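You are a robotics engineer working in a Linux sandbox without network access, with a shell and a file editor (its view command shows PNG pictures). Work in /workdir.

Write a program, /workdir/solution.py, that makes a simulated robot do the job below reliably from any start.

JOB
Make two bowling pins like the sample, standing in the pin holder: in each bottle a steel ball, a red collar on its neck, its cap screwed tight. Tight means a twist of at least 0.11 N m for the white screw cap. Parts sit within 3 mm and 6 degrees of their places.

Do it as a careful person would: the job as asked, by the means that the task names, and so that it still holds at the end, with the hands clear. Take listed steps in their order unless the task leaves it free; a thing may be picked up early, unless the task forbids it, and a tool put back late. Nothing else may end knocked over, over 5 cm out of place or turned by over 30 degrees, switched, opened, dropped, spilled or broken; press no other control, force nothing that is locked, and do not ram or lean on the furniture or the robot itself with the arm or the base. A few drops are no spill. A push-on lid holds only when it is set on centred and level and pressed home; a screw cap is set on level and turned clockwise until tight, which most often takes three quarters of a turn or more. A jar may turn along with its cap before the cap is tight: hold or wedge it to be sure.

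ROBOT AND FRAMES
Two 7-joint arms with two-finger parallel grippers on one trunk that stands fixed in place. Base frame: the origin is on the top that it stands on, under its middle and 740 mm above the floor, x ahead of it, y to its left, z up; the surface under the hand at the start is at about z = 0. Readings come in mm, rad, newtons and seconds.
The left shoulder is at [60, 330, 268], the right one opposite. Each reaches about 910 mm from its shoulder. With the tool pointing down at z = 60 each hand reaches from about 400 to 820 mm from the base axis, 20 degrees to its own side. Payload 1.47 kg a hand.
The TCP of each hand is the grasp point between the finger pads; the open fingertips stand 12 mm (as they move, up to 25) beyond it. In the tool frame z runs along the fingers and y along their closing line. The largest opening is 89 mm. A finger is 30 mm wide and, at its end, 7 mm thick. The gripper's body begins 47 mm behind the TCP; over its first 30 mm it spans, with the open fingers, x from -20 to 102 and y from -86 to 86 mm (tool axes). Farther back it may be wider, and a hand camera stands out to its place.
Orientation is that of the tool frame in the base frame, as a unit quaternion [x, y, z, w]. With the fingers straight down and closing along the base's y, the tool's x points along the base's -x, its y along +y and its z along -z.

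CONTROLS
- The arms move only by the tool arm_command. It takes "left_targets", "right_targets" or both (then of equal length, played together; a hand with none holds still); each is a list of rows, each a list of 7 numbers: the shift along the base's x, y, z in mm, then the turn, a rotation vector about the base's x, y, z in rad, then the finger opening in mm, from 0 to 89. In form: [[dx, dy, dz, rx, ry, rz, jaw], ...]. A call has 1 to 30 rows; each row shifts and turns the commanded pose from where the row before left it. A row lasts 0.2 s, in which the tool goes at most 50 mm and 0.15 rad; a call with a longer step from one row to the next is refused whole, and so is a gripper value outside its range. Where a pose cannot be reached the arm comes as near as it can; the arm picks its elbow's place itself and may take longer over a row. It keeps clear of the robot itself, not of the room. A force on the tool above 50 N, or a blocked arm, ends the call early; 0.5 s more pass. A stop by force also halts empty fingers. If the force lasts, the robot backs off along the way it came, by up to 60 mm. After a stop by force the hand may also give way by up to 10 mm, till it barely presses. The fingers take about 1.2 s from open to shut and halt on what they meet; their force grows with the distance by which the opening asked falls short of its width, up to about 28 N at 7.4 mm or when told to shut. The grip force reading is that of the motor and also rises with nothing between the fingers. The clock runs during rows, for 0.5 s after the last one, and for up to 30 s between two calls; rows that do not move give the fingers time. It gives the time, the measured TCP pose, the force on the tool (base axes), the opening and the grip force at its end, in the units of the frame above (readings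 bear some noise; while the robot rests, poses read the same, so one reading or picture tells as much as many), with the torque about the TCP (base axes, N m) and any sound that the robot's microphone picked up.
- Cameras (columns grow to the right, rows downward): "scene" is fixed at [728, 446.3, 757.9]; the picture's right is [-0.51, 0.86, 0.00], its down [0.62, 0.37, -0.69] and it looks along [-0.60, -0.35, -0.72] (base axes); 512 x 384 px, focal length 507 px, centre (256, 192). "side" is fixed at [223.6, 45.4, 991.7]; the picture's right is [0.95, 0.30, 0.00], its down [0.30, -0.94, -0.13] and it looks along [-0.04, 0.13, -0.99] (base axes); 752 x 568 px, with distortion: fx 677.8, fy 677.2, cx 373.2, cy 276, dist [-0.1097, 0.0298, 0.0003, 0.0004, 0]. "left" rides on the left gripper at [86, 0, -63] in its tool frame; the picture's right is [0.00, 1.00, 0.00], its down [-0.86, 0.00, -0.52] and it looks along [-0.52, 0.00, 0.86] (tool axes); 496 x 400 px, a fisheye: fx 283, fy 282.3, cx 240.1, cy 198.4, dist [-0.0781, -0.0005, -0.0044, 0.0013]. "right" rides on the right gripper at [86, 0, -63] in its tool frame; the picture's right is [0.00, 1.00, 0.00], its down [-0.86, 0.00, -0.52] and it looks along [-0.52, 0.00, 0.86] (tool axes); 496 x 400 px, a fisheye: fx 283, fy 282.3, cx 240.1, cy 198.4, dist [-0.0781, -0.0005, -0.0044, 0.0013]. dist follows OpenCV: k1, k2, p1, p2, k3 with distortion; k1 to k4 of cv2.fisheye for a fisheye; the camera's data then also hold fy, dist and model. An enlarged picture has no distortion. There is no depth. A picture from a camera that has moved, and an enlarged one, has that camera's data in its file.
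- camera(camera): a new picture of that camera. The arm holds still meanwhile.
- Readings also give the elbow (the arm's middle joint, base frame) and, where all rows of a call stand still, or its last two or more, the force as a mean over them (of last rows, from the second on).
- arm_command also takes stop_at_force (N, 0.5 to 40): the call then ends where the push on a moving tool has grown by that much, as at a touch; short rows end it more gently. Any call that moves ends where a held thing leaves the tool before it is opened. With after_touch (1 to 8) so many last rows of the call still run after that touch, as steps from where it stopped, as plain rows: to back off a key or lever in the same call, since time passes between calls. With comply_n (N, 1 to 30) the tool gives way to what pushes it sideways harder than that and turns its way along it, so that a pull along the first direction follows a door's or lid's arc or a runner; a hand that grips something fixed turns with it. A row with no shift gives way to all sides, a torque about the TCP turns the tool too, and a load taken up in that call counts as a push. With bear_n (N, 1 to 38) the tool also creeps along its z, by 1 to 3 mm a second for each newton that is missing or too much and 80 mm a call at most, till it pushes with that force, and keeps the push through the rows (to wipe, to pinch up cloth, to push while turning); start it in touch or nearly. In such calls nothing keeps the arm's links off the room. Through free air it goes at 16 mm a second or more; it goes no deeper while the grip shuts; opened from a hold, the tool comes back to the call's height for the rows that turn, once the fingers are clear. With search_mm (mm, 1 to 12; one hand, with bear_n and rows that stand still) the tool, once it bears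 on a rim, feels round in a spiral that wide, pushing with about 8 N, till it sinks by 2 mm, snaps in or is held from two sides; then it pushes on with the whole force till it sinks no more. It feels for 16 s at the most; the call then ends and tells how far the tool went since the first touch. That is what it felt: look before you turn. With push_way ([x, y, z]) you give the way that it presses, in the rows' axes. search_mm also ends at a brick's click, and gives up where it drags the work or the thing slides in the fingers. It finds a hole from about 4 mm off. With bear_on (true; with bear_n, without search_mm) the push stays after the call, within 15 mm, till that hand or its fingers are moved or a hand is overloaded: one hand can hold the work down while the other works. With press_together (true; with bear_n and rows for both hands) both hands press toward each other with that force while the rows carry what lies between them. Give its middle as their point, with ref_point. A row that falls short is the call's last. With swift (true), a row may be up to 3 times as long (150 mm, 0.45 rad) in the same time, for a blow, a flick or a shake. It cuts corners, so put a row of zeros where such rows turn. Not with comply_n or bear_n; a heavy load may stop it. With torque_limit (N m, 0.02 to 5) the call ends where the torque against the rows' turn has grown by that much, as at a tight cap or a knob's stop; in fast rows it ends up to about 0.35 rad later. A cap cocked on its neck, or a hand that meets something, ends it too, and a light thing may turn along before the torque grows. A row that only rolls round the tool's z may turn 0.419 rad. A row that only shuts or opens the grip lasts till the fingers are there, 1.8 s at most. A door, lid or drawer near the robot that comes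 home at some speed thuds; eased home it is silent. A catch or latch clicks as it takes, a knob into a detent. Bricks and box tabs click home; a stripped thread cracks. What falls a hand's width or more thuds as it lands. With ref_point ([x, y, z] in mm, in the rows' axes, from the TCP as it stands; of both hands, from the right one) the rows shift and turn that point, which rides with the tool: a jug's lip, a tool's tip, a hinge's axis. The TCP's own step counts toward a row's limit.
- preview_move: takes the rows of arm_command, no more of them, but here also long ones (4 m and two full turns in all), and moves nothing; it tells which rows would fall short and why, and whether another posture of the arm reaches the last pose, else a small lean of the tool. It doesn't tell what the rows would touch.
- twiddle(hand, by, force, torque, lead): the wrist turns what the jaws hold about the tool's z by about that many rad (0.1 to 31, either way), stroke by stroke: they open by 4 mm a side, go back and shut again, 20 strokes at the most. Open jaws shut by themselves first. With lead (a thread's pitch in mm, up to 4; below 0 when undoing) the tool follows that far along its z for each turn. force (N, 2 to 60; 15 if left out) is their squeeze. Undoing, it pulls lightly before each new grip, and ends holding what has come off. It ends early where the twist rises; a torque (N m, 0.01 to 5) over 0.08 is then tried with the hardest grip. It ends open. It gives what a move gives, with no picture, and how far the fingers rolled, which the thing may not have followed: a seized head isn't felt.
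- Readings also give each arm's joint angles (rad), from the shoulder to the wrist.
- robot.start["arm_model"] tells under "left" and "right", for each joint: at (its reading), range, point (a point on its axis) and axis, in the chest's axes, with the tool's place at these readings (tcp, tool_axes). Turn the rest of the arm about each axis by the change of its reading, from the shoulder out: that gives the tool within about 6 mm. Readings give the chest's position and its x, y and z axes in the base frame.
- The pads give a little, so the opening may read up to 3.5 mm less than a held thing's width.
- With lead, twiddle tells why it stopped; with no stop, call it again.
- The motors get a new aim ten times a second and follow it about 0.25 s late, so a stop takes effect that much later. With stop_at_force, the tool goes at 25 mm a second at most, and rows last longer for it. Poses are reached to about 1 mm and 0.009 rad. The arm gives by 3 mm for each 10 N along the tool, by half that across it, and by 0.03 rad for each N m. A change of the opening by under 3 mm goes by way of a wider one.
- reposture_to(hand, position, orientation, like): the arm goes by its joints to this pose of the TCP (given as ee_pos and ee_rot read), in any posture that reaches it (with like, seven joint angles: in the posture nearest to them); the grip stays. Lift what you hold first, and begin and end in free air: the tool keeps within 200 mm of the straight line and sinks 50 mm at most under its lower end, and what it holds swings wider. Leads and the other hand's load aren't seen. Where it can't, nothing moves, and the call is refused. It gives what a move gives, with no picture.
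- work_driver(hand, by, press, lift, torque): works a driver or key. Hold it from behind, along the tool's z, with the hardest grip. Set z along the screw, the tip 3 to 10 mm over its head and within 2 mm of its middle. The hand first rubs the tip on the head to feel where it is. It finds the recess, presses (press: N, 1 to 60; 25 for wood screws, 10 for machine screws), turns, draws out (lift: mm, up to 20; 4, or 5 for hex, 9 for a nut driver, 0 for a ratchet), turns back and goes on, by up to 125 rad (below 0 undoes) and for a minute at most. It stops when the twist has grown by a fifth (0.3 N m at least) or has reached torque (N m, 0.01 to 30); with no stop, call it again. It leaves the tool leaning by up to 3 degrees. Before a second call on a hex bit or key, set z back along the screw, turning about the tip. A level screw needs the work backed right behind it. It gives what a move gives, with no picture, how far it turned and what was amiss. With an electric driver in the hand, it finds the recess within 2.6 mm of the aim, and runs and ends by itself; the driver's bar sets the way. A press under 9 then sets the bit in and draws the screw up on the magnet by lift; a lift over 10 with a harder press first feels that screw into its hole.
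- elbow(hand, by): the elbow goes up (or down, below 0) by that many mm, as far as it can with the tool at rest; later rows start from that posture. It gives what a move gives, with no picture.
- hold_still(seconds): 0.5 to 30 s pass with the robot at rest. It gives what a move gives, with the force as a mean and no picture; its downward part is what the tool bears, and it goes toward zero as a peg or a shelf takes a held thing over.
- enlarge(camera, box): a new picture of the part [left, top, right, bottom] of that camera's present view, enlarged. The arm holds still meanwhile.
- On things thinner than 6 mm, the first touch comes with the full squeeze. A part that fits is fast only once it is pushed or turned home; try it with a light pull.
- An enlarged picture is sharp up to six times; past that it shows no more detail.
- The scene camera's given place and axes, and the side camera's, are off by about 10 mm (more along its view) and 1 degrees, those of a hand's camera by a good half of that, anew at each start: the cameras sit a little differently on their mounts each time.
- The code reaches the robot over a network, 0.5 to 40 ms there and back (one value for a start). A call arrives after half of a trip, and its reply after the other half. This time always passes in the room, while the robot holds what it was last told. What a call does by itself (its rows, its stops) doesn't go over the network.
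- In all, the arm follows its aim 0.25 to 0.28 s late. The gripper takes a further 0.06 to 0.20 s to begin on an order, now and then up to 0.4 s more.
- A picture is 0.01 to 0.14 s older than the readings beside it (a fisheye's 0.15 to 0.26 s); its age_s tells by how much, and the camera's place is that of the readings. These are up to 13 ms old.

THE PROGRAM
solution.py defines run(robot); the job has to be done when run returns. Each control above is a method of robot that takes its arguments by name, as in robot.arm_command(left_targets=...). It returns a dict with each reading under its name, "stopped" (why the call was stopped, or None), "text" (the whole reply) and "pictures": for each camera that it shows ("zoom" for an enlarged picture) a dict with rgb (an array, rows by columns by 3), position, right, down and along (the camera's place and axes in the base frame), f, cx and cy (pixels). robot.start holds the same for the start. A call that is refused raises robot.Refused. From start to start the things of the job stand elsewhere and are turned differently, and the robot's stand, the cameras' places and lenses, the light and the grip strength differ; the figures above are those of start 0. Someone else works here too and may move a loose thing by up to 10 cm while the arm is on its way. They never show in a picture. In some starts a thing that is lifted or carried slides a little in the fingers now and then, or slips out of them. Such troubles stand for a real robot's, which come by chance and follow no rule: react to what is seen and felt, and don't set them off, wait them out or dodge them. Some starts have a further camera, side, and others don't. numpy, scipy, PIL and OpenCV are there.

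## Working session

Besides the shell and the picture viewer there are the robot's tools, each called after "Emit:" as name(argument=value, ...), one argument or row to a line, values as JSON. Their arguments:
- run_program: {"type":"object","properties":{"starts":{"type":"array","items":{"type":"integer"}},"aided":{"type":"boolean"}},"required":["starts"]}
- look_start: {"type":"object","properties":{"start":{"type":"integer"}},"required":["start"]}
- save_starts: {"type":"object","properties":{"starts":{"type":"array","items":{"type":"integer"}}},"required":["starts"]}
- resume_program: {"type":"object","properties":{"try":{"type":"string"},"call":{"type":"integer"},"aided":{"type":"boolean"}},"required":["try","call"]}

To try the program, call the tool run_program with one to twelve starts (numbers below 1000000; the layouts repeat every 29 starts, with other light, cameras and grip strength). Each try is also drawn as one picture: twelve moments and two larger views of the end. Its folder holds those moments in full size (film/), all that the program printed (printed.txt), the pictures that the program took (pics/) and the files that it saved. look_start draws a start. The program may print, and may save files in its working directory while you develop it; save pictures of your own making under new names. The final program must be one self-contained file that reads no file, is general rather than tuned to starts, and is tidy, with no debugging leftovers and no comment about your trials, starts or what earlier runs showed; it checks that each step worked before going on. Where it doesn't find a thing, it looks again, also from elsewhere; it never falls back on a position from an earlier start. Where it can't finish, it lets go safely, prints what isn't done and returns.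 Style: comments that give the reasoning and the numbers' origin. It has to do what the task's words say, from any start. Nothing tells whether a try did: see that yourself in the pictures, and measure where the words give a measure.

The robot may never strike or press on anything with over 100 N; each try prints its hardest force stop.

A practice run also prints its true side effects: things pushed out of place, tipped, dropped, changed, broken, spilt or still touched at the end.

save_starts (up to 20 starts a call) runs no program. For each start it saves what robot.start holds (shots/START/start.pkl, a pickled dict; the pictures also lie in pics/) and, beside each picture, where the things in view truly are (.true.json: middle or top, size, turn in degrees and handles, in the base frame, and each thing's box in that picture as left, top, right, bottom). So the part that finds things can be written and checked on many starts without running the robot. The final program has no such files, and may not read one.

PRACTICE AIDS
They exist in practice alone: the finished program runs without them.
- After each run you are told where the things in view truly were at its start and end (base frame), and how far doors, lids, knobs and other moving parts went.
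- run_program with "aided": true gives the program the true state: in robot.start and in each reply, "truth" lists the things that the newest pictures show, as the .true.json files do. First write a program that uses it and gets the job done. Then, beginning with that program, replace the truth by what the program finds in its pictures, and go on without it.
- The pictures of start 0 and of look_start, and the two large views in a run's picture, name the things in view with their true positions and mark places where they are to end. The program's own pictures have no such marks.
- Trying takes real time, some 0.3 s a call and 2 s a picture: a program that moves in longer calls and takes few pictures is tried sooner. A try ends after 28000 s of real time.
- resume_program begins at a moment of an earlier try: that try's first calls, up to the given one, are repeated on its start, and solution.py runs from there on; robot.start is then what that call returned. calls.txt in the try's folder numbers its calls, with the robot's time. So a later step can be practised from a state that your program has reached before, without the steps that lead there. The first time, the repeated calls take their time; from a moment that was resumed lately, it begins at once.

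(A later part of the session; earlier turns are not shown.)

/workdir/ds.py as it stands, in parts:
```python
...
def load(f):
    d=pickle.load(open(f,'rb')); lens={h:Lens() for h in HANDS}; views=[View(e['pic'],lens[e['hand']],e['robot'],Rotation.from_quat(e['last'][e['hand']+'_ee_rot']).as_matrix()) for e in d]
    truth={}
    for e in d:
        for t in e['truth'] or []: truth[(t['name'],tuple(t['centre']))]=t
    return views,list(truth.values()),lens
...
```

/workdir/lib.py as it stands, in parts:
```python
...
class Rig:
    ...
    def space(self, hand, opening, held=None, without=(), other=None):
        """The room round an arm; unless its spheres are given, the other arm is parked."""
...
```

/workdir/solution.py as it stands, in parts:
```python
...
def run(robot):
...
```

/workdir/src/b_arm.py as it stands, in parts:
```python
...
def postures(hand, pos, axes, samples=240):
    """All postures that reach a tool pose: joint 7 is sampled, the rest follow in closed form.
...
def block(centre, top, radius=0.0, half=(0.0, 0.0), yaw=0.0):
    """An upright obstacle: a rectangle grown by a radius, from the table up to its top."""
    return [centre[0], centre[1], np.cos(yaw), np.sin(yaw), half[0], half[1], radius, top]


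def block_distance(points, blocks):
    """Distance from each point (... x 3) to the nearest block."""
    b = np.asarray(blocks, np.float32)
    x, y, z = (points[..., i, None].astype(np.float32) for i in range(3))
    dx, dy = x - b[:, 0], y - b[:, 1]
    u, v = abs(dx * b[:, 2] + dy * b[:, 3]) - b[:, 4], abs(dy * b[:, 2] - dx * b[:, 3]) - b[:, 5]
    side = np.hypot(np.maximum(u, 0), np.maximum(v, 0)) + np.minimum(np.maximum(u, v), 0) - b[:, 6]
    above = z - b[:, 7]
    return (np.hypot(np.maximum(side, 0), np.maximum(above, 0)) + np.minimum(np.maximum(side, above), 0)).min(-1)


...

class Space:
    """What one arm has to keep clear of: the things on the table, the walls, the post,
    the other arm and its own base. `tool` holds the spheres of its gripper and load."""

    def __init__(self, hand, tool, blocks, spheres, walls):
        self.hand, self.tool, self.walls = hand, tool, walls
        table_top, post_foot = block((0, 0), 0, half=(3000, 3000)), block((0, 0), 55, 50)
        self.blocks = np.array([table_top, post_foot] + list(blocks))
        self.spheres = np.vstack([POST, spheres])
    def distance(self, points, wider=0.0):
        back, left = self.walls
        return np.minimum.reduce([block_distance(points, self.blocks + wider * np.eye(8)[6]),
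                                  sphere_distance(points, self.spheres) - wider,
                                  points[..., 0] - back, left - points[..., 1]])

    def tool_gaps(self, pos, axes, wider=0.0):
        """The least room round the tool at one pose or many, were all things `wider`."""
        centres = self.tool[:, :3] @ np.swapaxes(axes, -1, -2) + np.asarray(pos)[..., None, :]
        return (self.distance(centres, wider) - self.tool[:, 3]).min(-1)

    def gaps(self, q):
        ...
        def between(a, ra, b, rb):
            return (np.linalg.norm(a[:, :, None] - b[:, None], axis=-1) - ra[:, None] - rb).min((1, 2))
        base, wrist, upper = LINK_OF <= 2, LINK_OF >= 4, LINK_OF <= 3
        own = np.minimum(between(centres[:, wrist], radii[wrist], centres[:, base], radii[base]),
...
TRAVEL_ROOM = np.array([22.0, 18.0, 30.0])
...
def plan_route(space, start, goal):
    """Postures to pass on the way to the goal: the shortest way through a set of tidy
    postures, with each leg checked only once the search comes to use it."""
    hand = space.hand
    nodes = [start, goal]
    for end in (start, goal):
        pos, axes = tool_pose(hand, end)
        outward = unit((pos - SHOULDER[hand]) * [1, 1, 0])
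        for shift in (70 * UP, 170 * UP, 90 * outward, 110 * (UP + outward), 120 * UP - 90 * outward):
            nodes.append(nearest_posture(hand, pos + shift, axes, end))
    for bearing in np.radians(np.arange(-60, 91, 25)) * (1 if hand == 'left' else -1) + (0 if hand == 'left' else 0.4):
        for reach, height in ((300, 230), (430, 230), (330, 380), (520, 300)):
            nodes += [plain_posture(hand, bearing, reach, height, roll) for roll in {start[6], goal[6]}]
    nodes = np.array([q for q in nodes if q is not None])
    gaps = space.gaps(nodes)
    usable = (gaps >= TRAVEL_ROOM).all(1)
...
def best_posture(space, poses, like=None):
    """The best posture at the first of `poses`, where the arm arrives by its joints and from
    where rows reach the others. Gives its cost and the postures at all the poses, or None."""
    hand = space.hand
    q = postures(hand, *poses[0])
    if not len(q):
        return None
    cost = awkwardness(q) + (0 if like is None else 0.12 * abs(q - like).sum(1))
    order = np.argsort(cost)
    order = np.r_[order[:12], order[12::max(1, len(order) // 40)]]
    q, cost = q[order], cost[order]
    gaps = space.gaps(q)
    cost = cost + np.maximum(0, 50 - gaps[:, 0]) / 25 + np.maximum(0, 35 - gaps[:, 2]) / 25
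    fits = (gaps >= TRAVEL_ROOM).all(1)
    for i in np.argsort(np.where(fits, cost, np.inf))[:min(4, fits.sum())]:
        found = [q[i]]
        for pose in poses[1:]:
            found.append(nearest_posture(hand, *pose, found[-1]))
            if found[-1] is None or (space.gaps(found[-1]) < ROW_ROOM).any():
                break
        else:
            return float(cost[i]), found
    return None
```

```bash
cd /workdir && cat src/e_rig.py src/f_plan.py; cat t6.py fake.py ds.py
```

```text
# ---------------------------------------------------------------- the robot

OPEN = 89.0
# Bearing, reach and height: out of the other arm's way, and clear of the walls.
PARKED = {'left': (0.85, 340, 330), 'right': (-0.15, 360, 330)}


class Rig:
    """The two arms and their cameras."""

    def __init__(self, robot, table):
        self.robot, self.table, self.last = robot, table, robot.start
        self.jaw = {hand: min(OPEN, self.width(hand)) for hand in HANDS}
        self.held = dict.fromkeys(HANDS)  # the part in each hand, with its pose in the tool frame
        self.lens = {hand: Lens() for hand in HANDS}

    def call(self, name, **arguments):
        reply = getattr(self.robot, name)(**arguments)
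        if 'left_ee_pos' in reply:
            self.last = reply
        return reply

    def pose(self, hand):
        return np.array(self.last[hand + '_ee_pos']), Rotation.from_quat(self.last[hand + '_ee_rot']).as_matrix()

    def joints(self, hand):
        return np.array(self.last[hand + '_joint angles'])

    def width(self, hand):
        return self.last[hand + '_gripper_width']

    def spheres(self, hand, q=None, opening=None, pad=20):
        """The whole arm with its gripper, as it stands or in a given posture. The links
        are padded by the margin at which the robot itself halts the other arm."""
        centres, radii = arm_spheres(hand, self.joints(hand) if q is None else q)
        pos, axes = self.pose(hand) if q is None else tool_pose(hand, q)
        tool = gripper_spheres(self.width(hand) if opening is None else opening)
        return np.vstack([np.c_[centres[0], radii + pad], np.c_[tool[:, :3] @ axes.T + pos, tool[:, 3]]])

    def space(self, hand, opening, held=None, without=(), other=None):
        """The room round an arm; unless its spheres are given, the other arm is parked."""
        tool = gripper_spheres(opening)
        if held:
            tool = np.vstack([tool, np.c_[held.world(SPHERES[held.kind][:, :3]), SPHERES[held.kind][:, 3]]])
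        if other is None:
            other = self.spheres(OTHER[hand], self.parked(OTHER[hand]))
        return Space(hand, tool, self.table.blocks(without), np.vstack([other, self.table.domes]), self.table.walls())

    def hop(self, hand, goal):
        """One checked leg. The robot refuses wide swings, so those are made in halves."""
        start, (pos, axes) = self.joints(hand), tool_pose(hand, goal)
        try:
            reply = self.call('reposture_to', hand=hand, position=pos.tolist(), like=goal.tolist(),
                              orientation=Rotation.from_matrix(axes).as_quat().tolist())
        except self.robot.Refused:
            return abs(goal - start).max() > 0.5 and self.hop(hand, (start + goal) / 2) and self.hop(hand, goal)
        if reply['stopped']:
            raise Setback(f'the {hand} arm was stopped on its way: {reply["stopped"]}')
        return True

    def travel(self, hand, goal):
        """Go to a posture by the joints, along a checked route."""
        for _ in range(3):
            space = self.space(hand, self.width(hand), self.held[hand], other=self.spheres(OTHER[hand]))
            route = plan_route(space, self.joints(hand), goal)
            if route and all(self.hop(hand, q) for q in route):
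                return
        raise Setback(f'no free way for the {hand} arm')

    def parked(self, hand):
        return plain_posture(hand, *PARKED[hand], np.clip(self.joints(hand)[6], -2.6, 2.6))

    def park(self, hand):
        if abs(self.parked(hand) - self.joints(hand)).max() > 0.15:
            self.travel(hand, self.parked(hand))

    def rows(self, hand, steps, **options):
        """Play steps (shift and turn) with the opening as it was last asked."""
        rows = [[*map(float, step), float(self.jaw[hand])] for step in steps]
        return self.call('arm_command', **{hand + '_targets': rows}, **options)

    def grip(self, hand, opening):
        self.jaw[hand] = opening
        self.rows(hand, np.zeros((1, 6)))

    def move(self, hand, pos, axes=None, step=30.0, touch=None):
        """A straight move. With `touch` (N) it may end at a touch; any other stop is a setback."""
        start, start_axes = self.pose(hand)
        turn = np.zeros(3) if axes is None else Rotation.from_matrix(axes @ start_axes.T).as_rotvec()
        count = int(min(28, max(np.linalg.norm(pos - start) / step, np.linalg.norm(turn) / 0.12) + 1))
        steps = [np.r_[pos - start, turn] / count] * count + [np.zeros(6)]
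        reply = self.rows(hand, steps, **({'stop_at_force': touch} if touch else {}))
        if touch and reply['stopped']:
            return
        if reply['stopped'] or np.linalg.norm(self.pose(hand)[0] - pos) > 6:
            raise Setback(f'the {hand} hand fell short: {reply["stopped"] or "out of reach"}')

    def align(self, hand, pos, within):
        """Moves end up to a millimetre or two off, but the readings are exact."""
        for _ in range(8):
            error = pos - self.pose(hand)[0]
            if np.linalg.norm(error * [1, 1, 0.4]) < within:
                return
            self.rows(hand, [np.r_[0.7 * error, 0, 0, 0], np.zeros(6)])

    def view(self, hand, picture):
        robot = np.vstack([POST] + [self.spheres(h, pad=0) for h in HANDS])
        return View(picture, self.lens[hand], robot, self.pose(hand)[1])

    def look(self, hand, at=None):
        """A picture from a hand at rest; with `at`, enlarged to just hold those points."""
        time.sleep(0.3)  # a picture is up to 0.26 s old
        if at is None:
            return self.view(hand, self.call('camera', camera=hand)['pictures'][hand])
        (pos, axes), wide = self.pose(hand), self.robot.start['pictures'][hand]
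        start_axes = Rotation.from_quat(self.robot.start[hand + '_ee_rot']).as_matrix()
        pixels = View(wide, self.lens[hand], None, start_axes).project(
            (at - pos) @ axes @ start_axes.T + self.robot.start[hand + '_ee_pos'])
        size = np.array(np.shape(wide['rgb'])[1::-1])
        half = min(np.ptp(pixels, axis=0).max() / 2 + 14, size.min() / 2)
        middle = np.clip((pixels.min(0) + pixels.max(0)) / 2, half, size - half)
        box = [int(v) for v in np.r_[middle - half, middle + half]]
        return self.view(hand, self.call('enlarge', camera=hand, box=box)['pictures']['zoom'])


# ---------------------------------------------------------------- grips

APPROACH = 85.0  # how far back along the fingers a part is looked at before it is taken
TIP_CLEARANCE = {'cap': 4.0, 'collar': 2.0, 'ball': 2.0}  # above the part's underside
BOTTLE_GRIP = 6.0  # above its middle: still on the straight wall, and well over the holder


@dataclass
class Grip:
    """A way to hold a part: the tool's pose in the part's frame, and the opening to come in with."""
    pos: np.ndarray
    axes: np.ndarray
    lean: float
    opening: float
    cost: float

    def on(self, part):
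        return part.world(self.pos), part.axes @ self.axes

    def holding(self, kind):
        return Part(kind, -self.pos @ self.axes, self.axes.T)


def grip_point(kind, lean):
    """Where the part's middle lies in the tool frame. Low parts are taken with the fingertips
    just off the table; the more the tool leans, the nearer to their low corner."""
    up = tool_down(0, lean)[2]
    if kind == 'bottle':
        return np.array([0, 0, 12.0]) - BOTTLE_GRIP * up
    inset = min(FINGER_HALF_WIDTH, 2.5 / max(abs(np.sin(lean)), 1e-3))
    end = np.array([np.sign(lean) * (FINGER_HALF_WIDTH - inset), 0, fingertip(2 * RADIUS[kind])])
    return end + (HALF_HEIGHT[kind] - TIP_CLEARANCE[kind] - inset * abs(np.sin(lean))) * up


def grips(rig, hand, part):
    """For each turn and lean of the tool the best way to set the fingers round a part, cheapest first."""
    width, ways = 2 * RADIUS[part.kind], []
    for lean in np.radians([0, -15, -30, -45, 15, 30] + ([-60, -75, -90] if part.tilt > 0.8 else [])):
        middle = grip_point(part.kind, lean)
        for yaw in np.radians(np.arange(0, 360, 20)):
            axes = tool_down(yaw, lean)
            world = part.axes @ axes
            # A leaning tool has less of the pads on the part, and sees less if its camera dips.
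            cost = 2.5 * abs(world[2, 1]) + (1 + world[2, 2]) * 4 + abs(lean) * (2 if lean > 0 else 0.8)
            if world[2, 2] < -0.68 and abs(world[2, 1]) < 0.4:
                ways += [(len(ways), axes, -axes @ middle + lift * UP + aside * rot_z(yaw)[:, 0], lean,
                          cost + 0.5 * lift + abs(aside) / 8) for lift in (0, 2, 4) for aside in (0, -6, 6)
                         if not (lean and aside) and not (part.kind == 'bottle' and lift + abs(aside))]
    family, axes, pos, lean, cost = map(np.array, zip(*ways))
    poses = part.world(pos), part.axes @ axes
    # Shutting fingers may nudge a loose neighbour aside, but must not scrape on anything fixed.
    shuts = rig.space(hand, width, without=rig.table.loose).tool_gaps(*poses) > 0.3
    found = {}
    for opening, extra in ((width + 20, 0.0), (width + 10, 0.7)):
        space = rig.space(hand, opening, without=[part])
        clear = sum(space.tool_gaps(*poses, wider) > 0.3 for wider in (0, 2, 5, 9))
        for i in np.flatnonzero(shuts & (clear > 0)):
            grip = Grip(pos[i], axes[i], lean[i], opening, cost[i] + extra + (3.0, 1.4, 0.5, 0.0)[clear[i] - 1])
            found[family[i]] = min(found.get(family[i], grip), grip, key=lambda g: g.cost)
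    return sorted(found.values(), key=lambda g: g.cost)


def plan_taking(rig, part, onward):
    """The cheapest hand, grip and posture to take a part with. `onward(hand, grip)` gives
    the cost of setting it down again from that grip, or None."""
    options = sorted(((hand, grip) for hand in HANDS if flat_gap(part.pos, SHOULDER[hand]) < 830
                      for grip in grips(rig, hand, part)), key=lambda option: option[1].cost)
    best, later = (np.inf, None), {}
    for hand, grip in options:
        if grip.cost + 0.5 > best[0]:
            break
        pos, axes = grip.on(part)
        if later.get((hand, grip.lean), 0) is None:
            continue
        found = best_posture(rig.space(hand, grip.opening, without=[part]),
                             [(pos - back * axes[:, 2], axes) for back in (APPROACH, APPROACH / 2, 0)], rig.joints(hand))
        if found:
            if (hand, grip.lean) not in later:
                later[hand, grip.lean] = onward(hand, grip)
            if later[hand, grip.lean] is not None and grip.cost + found[0] + later[hand, grip.lean] < best[0]:
                best = grip.cost + found[0] + later[hand, grip.lean], (hand, grip, found[1][0])
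    return best[1]


def upright(held, yaw):
    """Tool axes that stand a held part upright, with the camera facing along yaw."""
    level = Rotation.align_vectors([tool_down(0, np.arctan2(-held.axis[0], -held.axis[2]))[2]], [held.axis])[0]
    return tool_down(yaw, np.arctan2(-held.axis[0], -held.axis[2])) @ level.as_matrix()


def withdrawn(pos, axes):
    """Where the hand goes after letting go: back along its fingers, and a little up."""
    return pos - 60 * axes[:, 2] + 25 * UP


def plan_setting(rig, hand, held, seat, hover, without):
    """The cost, and the best posture from which to lower a held part by `hover` onto `seat`."""
    space, found = rig.space(hand, 2 * RADIUS[held.kind] + 14, without=without), []
    for yaw in np.radians(np.arange(0, 360, 30)):
        axes = upright(held, yaw)
        pos = seat - axes @ held.pos
        found.append(best_posture(space, [(pos + hover * UP, axes), (pos, axes), (withdrawn(pos, axes), axes)],
                                  rig.joints(hand)))
    return min(((cost, q[0]) for cost, q in filter(None, found)), key=lambda pair: pair[0], default=None)


HOLD_OPENING, CAP_OPENING = 62.0, 43.0
CAP_GRIP = 141.0  # the TCP's height with the pads on a cap that is set on but not yet turned
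ROLLS = np.arange(-2.8, 2.81, 0.2)


def plan_screwing(rig, pin):
    """Postures for one hand to hold a pin's bottle from the side and the other to turn its cap
    from above, with the widest range of the last joint that leaves both hands clear."""
    place, best = pin.bottle.pos * [1, 1, 0], (np.inf, None)
    for hand in HANDS:
        other, space = OTHER[hand], rig.space(hand, CAP_OPENING, without=[pin])
        tops = [best_posture(space, [(place + height * UP, tool_down(yaw)) for height in (CAP_GRIP + 70, CAP_GRIP)])
                for yaw in np.radians(np.arange(0, 360, 45))]
        tops = sorted(filter(None, tops), key=lambda top: top[0])
        space, holds = rig.space(other, HOLD_OPENING, without=[pin]), []
        for yaw in np.radians(np.arange(0, 360, 15)) if tops else ():
            for lean, height in ((-np.pi / 2, 68), (-np.pi / 2, 76), (-1.35, 66)):
                axes = tool_down(yaw, lean)
                pos = place + height * UP - 10 * axes[:, 2]
                found = space.tool_gaps(pos, axes) > 8 and best_posture(
                    space, [(withdrawn(pos, axes), axes), (pos - 50 * axes[:, 2], axes), (pos, axes)])
                if found:
                    holds.append((found[0], found[1], (pos, axes)))
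                    break
        for hold_cost, hold, hold_pose in sorted(holds, key=lambda hold: hold[0])[:8]:
            space = rig.space(hand, CAP_OPENING, without=[pin], other=rig.spheres(other, hold[2], 2 * RADIUS['bottle']))
            for top_cost, top in tops[:3]:
                gaps = space.gaps(np.c_[np.tile(top[1][:6], (len(ROLLS), 1)), ROLLS])
                runs, count = ndimage.label((gaps >= ROW_ROOM + [0, 6, 5]).all(1))
                rolls = ROLLS[runs == 1 + np.argmax(np.bincount(runs)[1:])] if count else []
                if len(rolls) > 6:
                    cost = hold_cost + top_cost + 12 / np.ptp(rolls)
                    if cost < best[0]:
                        best = cost, (hand, np.r_[top[0][:6], rolls[len(rolls) // 2]], (rolls[0], rolls[-1]),
                                      hold[0], hold_pose)
    return best[1]


from fake import *
SEAT={'bottle':(68,45),'ball':(132,45),'collar':(101,70),'cap':(122,57)}
for s in map(int,sys.argv[1:]):
    t,rig=world(s); o=[]; t0=time.time()
    for k in SEAT:
        for pin,p in zip(t.pins,sorted([p for p in t.loose if p.kind==k],key=lambda p:p.pos[1])):
            seat=t.hole(pin)*[1,1,0]+SEAT[k][0]*UP
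            def onward(h,g):
                r=plan_setting(rig,h,g.holding(k),seat,SEAT[k][1],[pin,p]); return r and r[0]
            r=plan_taking(rig,p,onward); tag=''
            if not r: r=plan_taking(rig,p,lambda h,g:0); tag='RELAY'
            o.append(f"{k[:3]} {tag}{r[0][0]}{np.degrees(r[1].lean):.0f}/{r[1].cost:.1f}" if r else f'{k} NONE {p.pos.round()}')
            t.loose.remove(p)
            if k=='bottle': pin.bottle=Part(k,seat)
    t1=time.time()
    for pin in t.pins:
        r=plan_screwing(rig,pin); o.append(f"top {r[0][0]} {r[2][0]:.1f}..{r[2][1]:.1f} z{r[4][0][2]:.0f}{r[4][1][:,2].round(1)}" if r else 'SCREW NONE')
    print(s,'|'.join(o),'%.0f+%.0fs'%(t1-t0,time.time()-t1),flush=True)
from ds import *; import json
def truth_of(s):
    T={}
    for f in glob.glob(f'/workdir/shots/{s}/**/*.true.json',recursive=True):
        d=json.load(open(f))
        for t in (d if isinstance(d,list) else d.get('things',[])): T[(t['name'],tuple(t['centre']))]=t
    return list(T.values())
DOMES=None
def world(s):
    global DOMES
    if DOMES is None:
        if not os.path.exists('/workdir/domes.pkl'):
            views,_,_=load('/workdir/runs/025_start8/survey.pkl'); t=Table(); t.slabs=list(calibrate(views)); t.find_parts(views); pickle.dump(t.domes-[*t.slabs[0].pos,0],open('/workdir/domes.pkl','wb'))
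        DOMES=pickle.load(open('/workdir/domes.pkl','rb'))
    T=truth_of(s); t=Table(); h=np.array([x for x in T if kind(x)=='holder'][0]['centre'])*[1,1,0]; b=h+[40,0,0]; A=rot_z(np.pi/2)
    t.slabs=[Slab('board',b,A),Slab('holder',h,A),Slab('strip',b+[0,125,0])]; t.sample=Part('bottle',b+[-60,-205,86]); t.domes=DOMES+[*b,0]
    for x in sorted(T,key=lambda x:kind(x)=='ball'):
        k=kind(x)
        if k not in PROFILES: continue
        p=Part(k,x['centre'])
        if k=='bottle' and x['tilt']>45: p.axes=tilted(np.radians(x['yaw']-90),np.pi/2)
        elif k!='ball' and x['tilt']:
            d=(p.pos-b)[:2]; az=(0 if d[0]>0 else np.pi) if abs(abs(d[0])-100)<abs(abs(d[1])-250) else np.sign(d[1])*np.pi/2
            p.axes=tilted(az,np.radians(x['tilt']))
        t.rest(p); t.loose.append(p)
    class R: start=pickle.load(open(f'/workdir/shots/{s}/start.pkl','rb'))
    return t,Rig(R,t)
import pickle,glob,re,time,os,sys
from lib import *
np.set_printoptions(precision=2,suppress=True,linewidth=170)
def surveys():
    return sorted(glob.glob('/workdir/runs/*/survey.pkl'))
def load(f):
    d=pickle.load(open(f,'rb')); lens={h:Lens() for h in HANDS}; views=[View(e['pic'],lens[e['hand']],e['robot'],Rotation.from_quat(e['last'][e['hand']+'_ee_rot']).as_matrix()) for e in d]
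    truth={}
    for e in d:
        for t in e['truth'] or []: truth[(t['name'],tuple(t['centre']))]=t
    return views,list(truth.values()),lens
def kind(t): return {'bottle':'bottle','ball':'ball','collar':'collar','cap':'cap','holder':'holder','board':'board'}.get(t['name'].split()[-1])
def closes(f,lens):
    g=f.replace('survey','close')
    d=pickle.load(open(g,'rb')) if os.path.exists(g) else []
    for e in d: e['view']=View(e['pic'],lens[e['hand']],e['robot'],Rotation.from_quat(e['last'][e['hand']+'_ee_rot']).as_matrix())
    return d
def yaw(t): return np.degrees(np.arctan2(t.axes[1,0],t.axes[0,0]))
def calibrated():
    C=pickle.load(open('/workdir/calib.pkl','rb'))
    for f in surveys():
        if f not in C: continue
        views,truth,lens=load(f); b,h,s,L,R=C[f]
        for l,m in((lens['left'],L),(lens['right'],R)): l.fix,l.wood=m.fix,m.wood
        for v in views: v.correct()
        yield f,views,truth,lens,b,h,s
```

```bash
cd /workdir && cat dv.py solution.py build.py t5.py t1.py mont.py; cat runs/024_*/printed.txt | head -60
```

```text
import time,pickle
from lib import *
np.set_printoptions(precision=2,suppress=True,linewidth=150)
class DRig(Rig):
    times={}
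    def call(self,name,**k):
        t=time.time()
        try: r=super().call(name,**k)
        except self.robot.Refused as e:
            print('   REFUSED',name,str(e)[:300],np.round(k.get('like',0),2),np.round(k.get('position',0)),'from',self.joints(k.get('hand','left'))); raise
        self.times.setdefault(name,[]).append(time.time()-t)
        extra=[l for l in r['text'].split('\n') if not l.startswith(('left_','right_','chest','t:','stops so','hardest')) and 'joints allow' not in l]
        if extra and name not in('camera','enlarge'): print('   <',name,[e[:200] for e in extra])
        return r
    def show(self,h,tag=''):
        r=self.last; print(tag,h,'t',r['t'],r[h+'_ee_pos'],'F',r.get(h+'_mean force',r[h+'_force']),'T',r[h+'_ft_torque'],'w',r[h+'_gripper_width'],'q7',r[h+'_joint angles'][6])
    def report(self): print({k:(len(v),round(sum(v),1)) for k,v in self.times.items()})
    def true(self,p,cam='side',names=('bottle','cap','holder')):
        r=self.robot.camera(camera=cam); o=[]
        for t in r['truth']:
            if any(n in t['name'] for n in names) and flat_gap(t['centre'],p)<50: o.append(f"{t['name'].split()[-1]}{[int(x) for x in t['centre']]} y{t['yaw']:.0f} t{t['tilt']}")
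        print('    ',' | '.join(o))
SURVEY={'right':[((230,-20,290),0,0),((290,40,300),80,-15),((330,120,280),180,10),((250,150,290),-90,-15)],
 'left':[((320,250,290),0,-15),((310,380,290),60,0),((340,470,280),180,10),((260,520,290),-90,-15)]}
def survey(rig):
    out=[]
    for h in('right','left'):
        rig.park(OTHER[h]); todo=[]
        for p,yaw,lean in SURVEY[h]:
            sp=rig.space(h)
            c=[best_posture(sp,[(np.array(p,float),tool_down(np.radians(yaw+d),np.radians(lean)))],TRAVEL_ROOM) for d in(0,)]
            c=[b for b in c if b]
            if c: todo.append(min(c,key=lambda b:b[0])[1][0])
            else: print('no posture',h,p)
        while todo:
            q=todo.pop(int(np.argmin([abs(q-rig.joints(h)).max() for q in todo])))
            rig.travel(h,q); time.sleep(0.3); r=rig.call('camera',camera=h)
            out.append(dict(hand=h,pic=r['pictures'][h],truth=r.get('truth'),robot=rig.view(r['pictures'][h],h).robot,last={k:v for k,v in rig.last.items() if k.startswith(HANDS)}))
    pickle.dump(out,open('survey.pkl','wb'))
    return out
import sys; sys.path.insert(0,'/workdir')
from dv import *
def run(robot):
    print(time.strftime('%X'))
    obst=[block((300,200),150,half=(250,500))]
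    rig=DRig(robot,lambda without:obst)
    out=survey(rig); print(time.strftime('%X'))
    T={}
    for e in out:
        for t in e['truth']: T[(t['name'],tuple(t['centre']))]=t
    obst.clear(); parts=[]
    for (n,c),t in T.items():
        k=n.split()[-1]
        if k in('bottle','ball','collar','cap'): parts.append((k,np.array(c),t)); obst.append(block(c,t['foot_top_z'][1],60 if t['tilt']==90 else 20))
        elif k=='board': obst+=[block(c,24,half=(100,250)),block(np.array(c)+[-70,-215,0],145,30)]
        else: obst.append(block(c,80,125))
    close=[]
    for h in HANDS:
        for k,c,t in parts:
            if (c[1]>230)!=(h=='left') and not(h=='right' and c[1]<=230): continue
            if (h=='left')!=(c[1]>230): continue
            try:
                rig.park(OTHER[h]); sp=rig.space(h); p=c+[0,0,(110 if k=='bottle' and t['tilt']<45 else 95)]
                b=[best_posture(sp,[(p,tool_down(y))],TRAVEL_ROOM,rig.joints(h)) for y in np.arange(6)*np.pi/3]
                b=[x for x in b if x]
                if not b: print('no posture',k,c); continue
                rig.travel(h,min(b,key=lambda x:x[0])[1][0]); time.sleep(0.3); r=rig.call('camera',camera=h)
                close.append(dict(hand=h,kind=k,at=c,pic=r['pictures'][h],truth=r.get('truth'),robot=rig.view(r['pictures'][h],h).robot,last={k:v for k,v in rig.last.items() if k.startswith(HANDS)}))
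            except Setback as e: print('setback',e)
    pickle.dump(close,open('close.pkl','wb')); rig.report(); print(rig.last['t'],time.strftime('%X'))
import glob,sys
parts=sorted(glob.glob('/workdir/src/*.py'))
txt=''.join(open(p).read() for p in parts).rstrip()+'\n'
open('/workdir/lib.py','w').write(txt)
if len(sys.argv)>1: open('/workdir/solution.py','w').write(txt)
print(len(txt.split('\n')),'lines')
from ds import *; import lib; lib.DEBUG=len(sys.argv)>1
for f,views,truth,lens,b,h,s in calibrated():
    if len(sys.argv)>1 and f.split('start')[1].split('/')[0] not in sys.argv[1:]: continue
    t0=time.time(); parts,sample,domes=find_parts(views,[b,h,s],[]); T=[t for t in truth if kind(t) in PROFILES]; o=[]
    for p in parts:
        t=min([t for t in T if kind(t)==p.kind] or [None],key=lambda t:np.linalg.norm(p.pos-t['centre']) if t else 0)
        if t is None or np.linalg.norm(p.pos-t['centre'])>8: o.append(f'FALSE {p.kind}{p.pos.round()} {p.score:.2f}/{p.share:.2f}'); continue
        T.remove(t); tilt=np.degrees(np.arccos(min(1,p.axis[2])))
        o.append(f"{p.kind[:3]} {100*p.score:.0f}/{100*p.share:.0f} e{flat_gap(p.pos,t['centre']):.1f},{p.pos[2]-t['centre'][2]:.0f}"+(f" t{tilt:.0f}:{t['tilt']}" if p.kind!='ball' and (tilt or t['tilt']) else ''))
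    print(f[14:-11],'|'.join(o),'MISSED' if T else '',[(kind(t),t['centre']) for t in T] or '',(sample.pos-b.pos).round(1),round(sample.share,2),'%.1fs'%(time.time()-t0),flush=True)
from ds import *
C={}
for f in surveys():
    views,truth,lens=load(f)
    b,h,s,share=calibrate(views); C[f]=(b,h,s,lens['left'],lens['right']); print(round(share,2),end=' ',flush=True)
pickle.dump(C,open('calib.pkl','wb'))
import cv2, sys, numpy as np
def mont(files, out, cols=3, scale=1.0):
    ims=[cv2.imread(f) if isinstance(f,str) else f for f in files]
    h=max(i.shape[0] for i in ims); w=max(i.shape[1] for i in ims)
    rows=(len(ims)+cols-1)//cols
    M=np.zeros((rows*h,cols*w,3),np.uint8)
    for k,i in enumerate(ims):
        M[k//cols*h:k//cols*h+i.shape[0],k%cols*w:k%cols*w+i.shape[1]]=i
    if scale!=1: M=cv2.resize(M,None,fx=scale,fy=scale,interpolation=cv2.INTER_AREA if scale<1 else cv2.INTER_CUBIC)
    cv2.imwrite(out,M)
if __name__=='__main__':
    mont(sys.argv[4:],sys.argv[1],int(sys.argv[2]),float(sys.argv[3]))
   < arm_command ['right hand out of reach, approached as far as the arm can: row 1 (row 1: the arm would meet the other arm; short by 1.0 mm and 0.297 rad)']
 right t 133.3 [221.1, 145.7, 196.3] F [-1.0, -0.1, 0.3] T [-0.02, 0.01, -0.02] w 42.5 q7 -0.716
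-30 None
0 (5.7, array([ 2.62, -1.2 , -2.22,  1.97, -0.05,  1.79, -2.31]), array([[ 31.4 ,   5.  , 131.48]]))
20 None
 left t 141.8 [301.8, 148.2, 104.6] F [-1.2, -0.2, -0.4] T [-0.01, 0.0, 0.0] w 61.9 q7 -2.213
 left t 144.7 [233.0, 147.6, 74.3] F [0.0, -0.1, 0.6] T [-0.03, -0.02, -0.01] w 61.9 q7 -2.236
 left t 146.2 [233.2, 147.6, 74.3] F [0.19, -0.09, 0.14] T [0.01, 0.02, 0.0] w 39.7 q7 -2.236
     bottle[222, 148, 68] y-83 t0 | cap[222, 148, 119] y-100 t0 | holder[220, 105, 15] y90 t0
 right t 147.4 [222.4, 146.6, 139.5] F [0.6, -0.7, -0.1] T [-0.02, -0.01, 0.0] w 42.5 q7 -0.667
 right t 148.9 [222.3, 146.5, 139.6] F [-0.05, -0.03, 0.34] T [0.02, -0.01, -0.01] w 30.3 q7 -0.668
 left t 148.9 [233.3, 147.6, 74.3] F [0.31, 0.23, 0.24] T [-0.02, 0.02, 0.01] w 39.7 q7 -2.236
     bottle[222, 148, 68] y-83 t0 | cap[222, 148, 119] y-100 t0 | holder[220, 105, 15] y90 t0
 right t 150.5 [220.9, 146.9, 139.0] F [-2.4, -0.4, 3.7] T [-0.11, 0.06, 0.03] w 30.3 q7 0.881
     bottle[222, 148, 68] y-83 t0 | cap[222, 147, 118] y169 t0 | holder[220, 105, 15] y90 t0
0.958 138.9 0.01 -0.06 | 1.018 138.9 0.03 -0.05 | 1.091 138.8 0.04 -0.07 | 1.15 138.8 0.04 -0.09 | 1.218 138.8 0.08 -0.1 | 1.286 138.7 0.11 -0.1 | 1.361 138.8 0.1 -0.04 | 1.429 138.7 0.14 -0.18 |      bottle[222, 147, 68] y-83 t0 | cap[222, 147, 118] y137 t0 | holder[220, 105, 15] y90 t0
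1.497 138.7 0.19 -0.19 | 1.562 138.7 0.23 -0.23 | 1.623 138.6 0.32 -0.38 | 1.688 138.7 0.54 -0.48 | 1.768 138.4 0.5 -0.49 | 1.834 138.4 0.44 -0.43 | 1.906 138.5 0.37 -0.36 | 1.972 138.5 0.3 -0.22 |      bottle[222, 147, 68] y-100 t0 | cap[222, 147, 118] y111 t0 | holder[221, 105, 15] y90 t0
2.047 138.5 0.15 -0.14 | 2.11 138.5 0.32 -0.31 | 2.175 138.2 0.41 -0.43 | 2.25 138.1 0.36 -0.38 | 2.314 137.9 0.3 -0.36 | 2.396 137.7 0.24 -0.26 | 2.459 137.6 0.19 -0.23 | 2.525 137.5 0.21 -0.26 |      bottle[221, 147, 68] y-108 t0 | cap[222, 147, 117] y102 t0 | holder[221, 105, 15] y90 t0
{'arm_command': (34, 137.7), 'reposture_to': (1, 11.4)}
```

```bash
cd /workdir && timeout 500 python3 -c "
import cProfile,pstats,sys
sys.argv=['t6.py','0']
cProfile.run(open('t6.py').read(),'/tmp/prof')
pstats.Stats('/tmp/prof').sort_stats('cumtime').print_stats(22)
" | cut -c1-170
```

```text
0 bot r-15/0.3|bot l30/1.6|bal r-15/0.3|bal l-15/0.3|col r0/0.1|col r0/0.0|cap r0/0.0|cap r0/0.0|top r -2.8..-0.8 z68[-0.9  0.3 -0.2]|top r 0.2..2.2 z68[-1.   0.  -0.2] 5
Mon Dec 21 20:33:46 2026    /tmp/prof

         4577842 function calls (4561389 primitive calls) in 56.233 seconds

   Ordered by: cumulative time
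   List reduced from 2353 to 22 due to restriction <22>

   ncalls  tottime  percall  cumtime  percall filename:lineno(function)
    405/1    0.012    0.000   56.241   56.241 {built-in method builtins.exec}
        8    0.026    0.003   49.767    6.221 /workdir/lib.py:1086(plan_taking)
      827    0.203    0.000   36.614    0.044 /workdir/lib.py:317(best_posture)
     4589    0.425    0.000   30.508    0.007 /workdir/lib.py:226(distance)
     2080    0.687    0.000   27.542    0.013 /workdir/lib.py:237(gaps)
     2509    0.362    0.000   24.131    0.010 /workdir/lib.py:232(tool_gaps)
     4589    6.465    0.001   22.048    0.005 /workdir/lib.py:212(sphere_distance)
       28    0.001    0.000   17.989    0.642 <string>:8(onward)
       28    0.018    0.001   17.987    0.642 /workdir/lib.py:1119(plan_setting)
13138/13122    0.035    0.000   14.860    0.001 {built-in method builtins.sorted}
     1293    0.006    0.000   14.826    0.011 /workdir/lib.py:1089(<genexpr>)
       16    0.223    0.014   14.820    0.926 /workdir/lib.py:1058(grips)
     4589   12.682    0.003   12.682    0.003 {built-in method scipy.spatial._distance_pybind.cdist_euclidean}
       32    0.003    0.000   11.962    0.374 {built-in method builtins.sum}
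      160    0.004    0.000   11.959    0.075 /workdir/lib.py:1079(<genexpr>)
     1444    1.468    0.001    7.789    0.005 /workdir/lib.py:114(nearest_posture)
     4589    6.568    0.001    7.721    0.002 /workdir/lib.py:201(block_distance)
    65392    6.999    0.000    6.999    0.000 {method 'reduce' of 'numpy.ufunc' objects}
     4160    2.914    0.001    6.886    0.002 /workdir/lib.py:246(between)
    10634    1.296    0.000    5.537    0.001 /workdir/lib.py:67(link_frames)
        2    0.018    0.009    4.634    2.317 /workdir/lib.py:1135(plan_screwing)
```

```bash
cd /workdir && python3 -c "
from ds import *
d=pickle.load(open('runs/025_start8/close.pkl','rb'))
print(d[0]['truth'][:3]); print({k:(v if k!='rgb' else v.shape) for k,v in d[0]['pic'].items()})
"; ls runs/024_*/ runs/0{19,20,21,22}*/pics | head -60; cat runs/02[0-2]*/pics/*zoom*.json | head -30
```

```text
[{'name': 'empty white bottle', 'centre': [471.0, 98.0, 19.0], 'size': [40.0, 38.0, 112.0], 'yaw': 97.0, 'tilt': 90, 'foot_top_z': [-8.0, 46.0]}, {'name': 'steel ball', 'centre': [147.0, 167.0, 8.0], 'size': [16.0, 16.0, 16.0], 'yaw': -159.0, 'tilt': 106, 'foot_top_z': [-2.0, 18.0]}, {'name': 'red collar', 'centre': [447.0, 133.0, 5.0], 'size': [37.0, 35.0, 10.0], 'yaw': 109.0, 'tilt': 0, 'foot_top_z': [0.0, 10.0]}]
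{'position': array([253.3, 303.4, 172.9]), 'right': array([-0.87,  0.5 ,  0.  ]), 'down': array([0.43, 0.74, 0.51]), 'along': array([ 0.26,  0.45, -0.86]), 'f': 283.0, 'cx': 240.1, 'cy': 198.4, 'fy': 282.3, 'dist': array([-0.08, -0.  , -0.  ,  0.  ]), 'model': 'fisheye', 'age_s': 0.183, 'rgb': (400, 496, 3)}
runs/022_start25/pics:
163_left.json
163_left.png
167_right.json
167_right.png
169_left.json
169_left.png
170_scene.json
170_scene.png
174_right.json
174_right.png
175_scene.json
175_scene.png

runs/024_start25/:
calls.txt
film
film.png
pics
printed.txt
solution.pyls: cannot access 'runs/019*/pics': No such file or directory
ls: cannot access 'runs/020*/pics': No such file or directory
ls: cannot access 'runs/021*/pics': No such file or directory
cat: 'runs/02[0-2]*/pics/*zoom*.json': No such file or directory
```

```bash
cd /workdir && python3 - <<'EOF'
import re
p='src/b_arm.py'; s=open(p).read()
old=s[s.index('def block_distance'):s.index('class Space')]
new='''FAR = 55.0  # distances beyond this matter to no plan, so such obstacles are skipped


def block_distance(points, b):
    """Distance from each point (n x 3) to the nearest block."""
    b = b[near_box(points, np.c_[b[:, :2], np.minimum(b[:, 7], points[:, 2].min())],
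                   np.hypot(b[:, 4], b[:, 5]) + b[:, 6])].astype(np.float32)
    x, y, z = points.T[..., None]
    dx, dy = x - b[:, 0], y - b[:, 1]
    u, v = abs(dx * b[:, 2] + dy * b[:, 3]) - b[:, 4], abs(dy * b[:, 2] - dx * b[:, 3]) - b[:, 5]
    side = np.hypot(np.maximum(u, 0), np.maximum(v, 0)) + np.minimum(np.maximum(u, v), 0) - b[:, 6]
    above = z - b[:, 7]
    distance = np.hypot(np.maximum(side, 0), np.maximum(above, 0)) + np.minimum(np.maximum(side, above), 0)
    return distance.min(1, initial=np.inf)


def sphere_distance(points, spheres):
    spheres = spheres[near_box(points, spheres[:, :3], spheres[:, 3])]
    return (cdist(spheres[:, :3], points) - spheres[:, 3:]).min(0, initial=np.inf)


def near_box(points, centres, radii):
    return np.linalg.norm(centres - np.clip(centres, points.min(0), points.max(0)), axis=1) < radii + 2 * FAR


'''
s=s.replace(old,new)
s=s.replace('''        back, left = self.walls
        return np.minimum.reduce([block_distance(points, self.blocks + wider * np.eye(8)[6]),
                                  sphere_distance(points, self.spheres) - wider,
                                  points[..., 0] - back, left - points[..., 1]])
''','''        (back, left), flat = self.walls, points.reshape(-1, 3).astype(np.float32)
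        return np.minimum.reduce([block_distance(flat, self.blocks + wider * np.eye(8)[6]),
                                  sphere_distance(flat, self.spheres) - wider,
                                  flat[:, 0] - back, left - flat[:, 1]]).reshape(points.shape[:-1])
''')
s=s.replace('''            return (np.linalg.norm(a[:, :, None] - b[:, None], axis=-1) - ra[:, None] - rb).min((1, 2))
''','''            square = (a * a).sum(2)[:, :, None] + (b * b).sum(2)[:, None] - 2 * a @ b.transpose(0, 2, 1)
            return (np.sqrt(abs(square)) - ra[:, None] - rb).min((1, 2))
''')
s=s.replace("FAR = 55.0  # distances beyond this matter to no plan, so such obstacles are skipped","FAR = 100.0  # obstacles farther than this from all the spheres' centres matter to no plan").replace("radii + 2 * FAR","radii + FAR")
s=s.replace('''    hand = space.hand
    q = postures(hand, *poses[0])
    if not len(q):
        return None
''','''    hand = space.hand
    q = postures(hand, *poses[0]) if space.tool_gaps(*poses[0]) >= TRAVEL_ROOM[1] else []
    if not len(q):
        return None
''')
s=s.replace("order = np.r_[order[:12], order[12::max(1, len(order) // 40)]]","order = np.r_[order[:12:3], order[12::max(1, len(order) // 24)]]")
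open(p,'w').write(s)
p='src/f_plan.py'; s=open(p).read()
s=s.replace('''    best, later = (np.inf, None), {}
    for hand, grip in options:
        if grip.cost + 0.5 > best[0]:
            break
''','''    best, later, feasible = (np.inf, None), {}, 0
    for hand, grip in options:
        if grip.cost + 1.0 > best[0] or feasible > 24:
            break
''')
s=s.replace('''            if later[hand, grip.lean] is not None and grip.cost + found[0] + later[hand, grip.lean] < best[0]:
                best = grip.cost + found[0] + later[hand, grip.lean], (hand, grip, found[1][0])
''','''            if later[hand, grip.lean] is not None:
                feasible += 1
                best = min(best, (grip.cost + found[0] + later[hand, grip.lean], (hand, grip, found[1][0])),
                           key=lambda plan: plan[0])
''')
open(p,'w').write(s)
EOF
python3 build.py; timeout 500 python3 -c "
import cProfile,pstats,sys
sys.argv=['t6.py','0']
cProfile.run(open('t6.py').read(),'/tmp/prof')
pstats.Stats('/tmp/prof').sort_stats('cumtime').print_stats(16)
" | cut -c1-220
```

```text
1179 lines
0 bot r-15/0.3|bot l30/1.6|bal l0/0.0|bal l-15/0.3|col r0/0.1|col r0/0.0|cap l0/0.0|cap r0/0.0|top r -2.8..-0.8 z68[-0.9  0.3 -0.2]|top r 0.2..2.2 z68[-1.   0.  -0.2] 19+2s
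Mon Dec 21 20:39:57 2026    /tmp/prof

         3835226 function calls (3818773 primitive calls) in 22.165 seconds

   Ordered by: cumulative time
   List reduced from 2354 to 16 due to restriction <16>

   ncalls  tottime  percall  cumtime  percall filename:lineno(function)
    405/1    0.011    0.000   22.173   22.173 {built-in method builtins.exec}
        8    0.018    0.002   18.760    2.345 /workdir/lib.py:1097(plan_taking)
      607    0.125    0.000   14.552    0.024 /workdir/lib.py:328(best_posture)
     4031    0.265    0.000    8.095    0.002 /workdir/lib.py:236(distance)
       21    0.001    0.000    7.589    0.361 <string>:8(onward)
       21    0.010    0.000    7.587    0.361 /workdir/lib.py:1132(plan_setting)
     1497    0.363    0.000    7.427    0.005 /workdir/lib.py:247(gaps)
     2534    0.300    0.000    6.459    0.003 /workdir/lib.py:242(tool_gaps)
     1062    1.017    0.001    5.575    0.005 /workdir/lib.py:114(nearest_posture)
     4031    3.369    0.001    5.197    0.001 /workdir/lib.py:204(block_distance)
9724/9708    0.026    0.000    4.569    0.000 {built-in method builtins.sorted}
     1293    0.005    0.000    4.543    0.004 /workdir/lib.py:1100(<genexpr>)
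       16    0.202    0.013    4.538    0.284 /workdir/lib.py:1069(grips)
     7746    0.889    0.000    3.942    0.001 /workdir/lib.py:67(link_frames)
       32    0.003    0.000    3.326    0.104 {built-in method builtins.sum}
      160    0.025    0.000    3.323    0.021 /workdir/lib.py:1090(<genexpr>)
```

```bash
cd /workdir && export OMP_NUM_THREADS=1 OPENBLAS_NUM_THREADS=1; (python3 t6.py $(seq 0 2 28) > /tmp/a.txt 2>&1 &) ; python3 t6.py $(seq 1 2 27) > /tmp/b.txt 2>&1; sleep 25; cat /tmp/a.txt /tmp/b.txt | sort -n | sed 's/\[[^]]*\]//g'
```

```text
0 bot r-15/0.3|bot l30/1.6|bal l0/0.0|bal l-15/0.3|col r0/0.1|col r0/0.0|cap l0/0.0|cap r0/0.0|top r -2.8..-0.8 z68|top r 0.2..2.2 z68 16+2s
1 bot r0/0.0|bot r0/0.0|bal r0/0.0|bal r0/0.0|col r0/0.0|col r0/0.0|cap l-45/0.9|cap l0/0.0|top r -2.8..-0.8 z68|top r 0.2..2.2 z68 13+2s
2 bot r0/0.0|bot l-90/1.3|bal l0/0.0|bal l0/0.5|col r0/0.0|col l-15/0.3|cap r15/0.7|cap r0/0.0|top r -2.8..-0.8 z68|top r 0.2..2.2 z68 12+2s
3 bot l0/0.0|bot r0/0.0|bal l0/0.0|bal r0/0.0|col r0/0.0|col l-15/0.2|cap r0/0.0|cap l-15/0.3|top l -2.8..-0.8 z68|top r -2.6..-0.6 z68 12+2s
4 bot r0/0.0|bot r0/0.0|bal r0/0.5|bal r-30/4.2|col l30/1.6|col l0/0.0|cap r-45/1.8|cap l-15/0.7|top r -2.8..-0.8 z68|top r 0.2..2.2 z68 20+2s
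5 bot r0/0.0|bot r0/0.0|bal r-15/0.3|bal l-15/0.3|col l0/0.0|col l-30/1.0|cap l0/0.0|cap r0/0.0|top r -2.8..-0.8 z68|top r 0.2..2.2 z68 15+2s
6 bot l0/0.0|bot r0/0.0|bal r-15/0.3|bal r0/0.0|col r-15/0.3|col r0/0.1|cap r0/0.0|cap r-30/0.5|top l -2.8..-0.8 z68|top r -2.6..-0.6 z68 15+2s
7 bot r0/0.0|bot r-15/0.3|bal r-30/1.0|bal l30/1.6|col l0/0.0|col l-15/0.3|cap l0/0.0|cap l0/0.0|top r -2.8..-0.8 z68|top r 0.2..2.2 z68 16+2s
8 bot r0/0.0|bot l-90/1.3|bal r15/1.2|bal l-15/0.3|col r0/0.0|col r0/0.0|cap l-15/0.3|cap l-15/0.3|top r -2.8..-0.8 z68|top r 0.2..2.2 z68 14+2s
9 bot l-15/0.3|bot l-15/0.3|bal r-15/0.3|bal r-15/0.3|col r0/0.2|col l-15/0.3|cap l0/0.0|cap r-15/0.3|top r 0.2..2.2 z68|top l -0.4..1.6 z68 14+1s
10 bot l0/0.0|bot r0/0.0|bal r0/0.0|bal l-15/0.3|col l-15/0.3|col l0/0.0|cap l0/0.3|cap l-15/0.3|top r -2.8..-0.8 z68|top r 0.2..2.2 z68 14+2s
11 bot l-15/0.3|bot l-15/0.3|bal l-30/1.0|bal l-45/3.8|col l-15/0.3|col l0/0.0|cap r15/0.5|cap l0/0.0|top l -0.6..1.4 z68|SCREW NONE 16+1s
12 bot r-30/1.0|bot l30/1.6|bal l30/2.6|bal l15/0.7|col l-45/1.8|col l30/1.6|cap l0/0.0|cap l15/0.7|top l -0.6..1.4 z68|SCREW NONE 20+1s
13 bot r0/0.0|bot l30/1.6|bal r-15/0.3|bal l-30/1.0|col r0/0.0|col l0/0.0|cap r0/0.0|cap r15/0.7|top r 0.2..2.2 z68|top l -0.4..1.6 z68 18+1s
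14 bot r-15/0.3|bot l-15/0.3|bal l15/0.7|bal l-15/0.3|col l-15/0.3|col l15/0.7|cap r0/0.0|cap r0/0.0|top l -2.8..2.4 z76|top r -0.8..1.2 z68 15+2s
15 bot r0/0.0|bot r-15/0.3|bal r0/0.0|bal r0/0.0|col l30/1.6|col r-15/0.3|cap l0/0.0|cap r0/0.0|top l -2.8..-0.8 z68|top r -2.6..-0.6 z68 14+2s
16 bot r0/0.0|bot l-15/0.3|bal r0/0.0|bal r-15/0.3|col r0/0.0|col r30/1.2|cap r0/0.0|cap l0/0.0|top l -2.8..2.0 z76|top r 0.0..2.0 z68 13+2s
17 bot r0/0.0|bot l-15/0.3|bal r-15/0.8|bal r-15/0.3|col r15/0.7|col l-15/0.3|cap r0/0.0|cap l-15/0.3|top r 0.2..2.2 z68|top l -0.4..1.6 z68 16+1s
18 bot r0/0.0|bot l0/0.0|bal r0/0.0|bal r0/0.0|col r0/0.0|col l15/0.7|cap r0/0.0|cap l0/0.5|top r -2.8..-0.8 z68|top r 0.2..2.2 z68 15+2s
19 bot r0/0.0|bot l-15/0.3|bal r0/0.5|bal r15/0.7|collar NONE |col l-15/0.2|cap l15/0.7|cap l-15/0.3|top r 0.2..2.2 z68|top l -0.4..1.6 z68 16+1s
20 bot r0/0.0|bottle NONE |bal r0/2.1|bal r-15/0.8|col l-15/0.3|col r0/0.0|cap r0/0.0|cap r-30/1.0|top l -2.8..-0.8 z68|top r -2.6..-0.6 z68 17+2s
21 bot r-75/1.2|bot r0/0.0|bal r-15/0.3|bal l-15/0.3|col r30/1.6|col r-30/0.8|cap r0/0.0|cap l0/0.0|top r -2.8..-0.8 z68|top r 0.2..2.2 z68 17+2s
22 bot r0/0.0|bot l-15/0.3|bal l30/1.6|bal l-15/0.3|col l-15/0.2|col l15/0.7|cap r0/0.0|cap l0/0.0|top l -2.8..2.4 z76|top r -0.8..1.2 z68 16+2s
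23 bot r0/0.0|bot l30/1.6|bal l0/0.0|bal r-15/0.3|col r0/0.0|col r0/0.0|cap l0/0.0|cap l-15/0.2|top r -2.8..-0.8 z68|top r 0.2..2.2 z68 16+2s
24 bot l0/0.0|bot r0/0.0|bal r-15/0.3|bal r0/0.0|col r0/0.0|col r15/0.7|cap l15/0.5|cap l30/1.6|top l -2.8..-0.8 z68|top r -2.6..-0.6 z68 19+2s
25 bot l0/0.0|bot r0/0.0|bal r0/0.0|bal r-15/0.8|col l0/0.0|col l-45/1.8|cap r0/0.3|cap r-15/0.8|top l -2.8..-0.8 z68|top r -2.6..-0.6 z68 13+2s
26 bot r0/0.0|bot r0/0.0|bal l0/0.0|bal l30/2.1|col r-15/0.3|col l-15/0.3|cap r0/0.0|cap l0/0.0|top r -2.8..-0.8 z68|top r 0.2..2.2 z68 16+2s
27 bot r0/0.0|bot r0/0.0|bal l-30/3.5|bal l-30/2.2|col r0/0.0|col l0/0.0|cap r0/0.1|cap l30/1.6|top l -2.8..2.4 z76|top r -0.8..1.2 z68 18+2s
```

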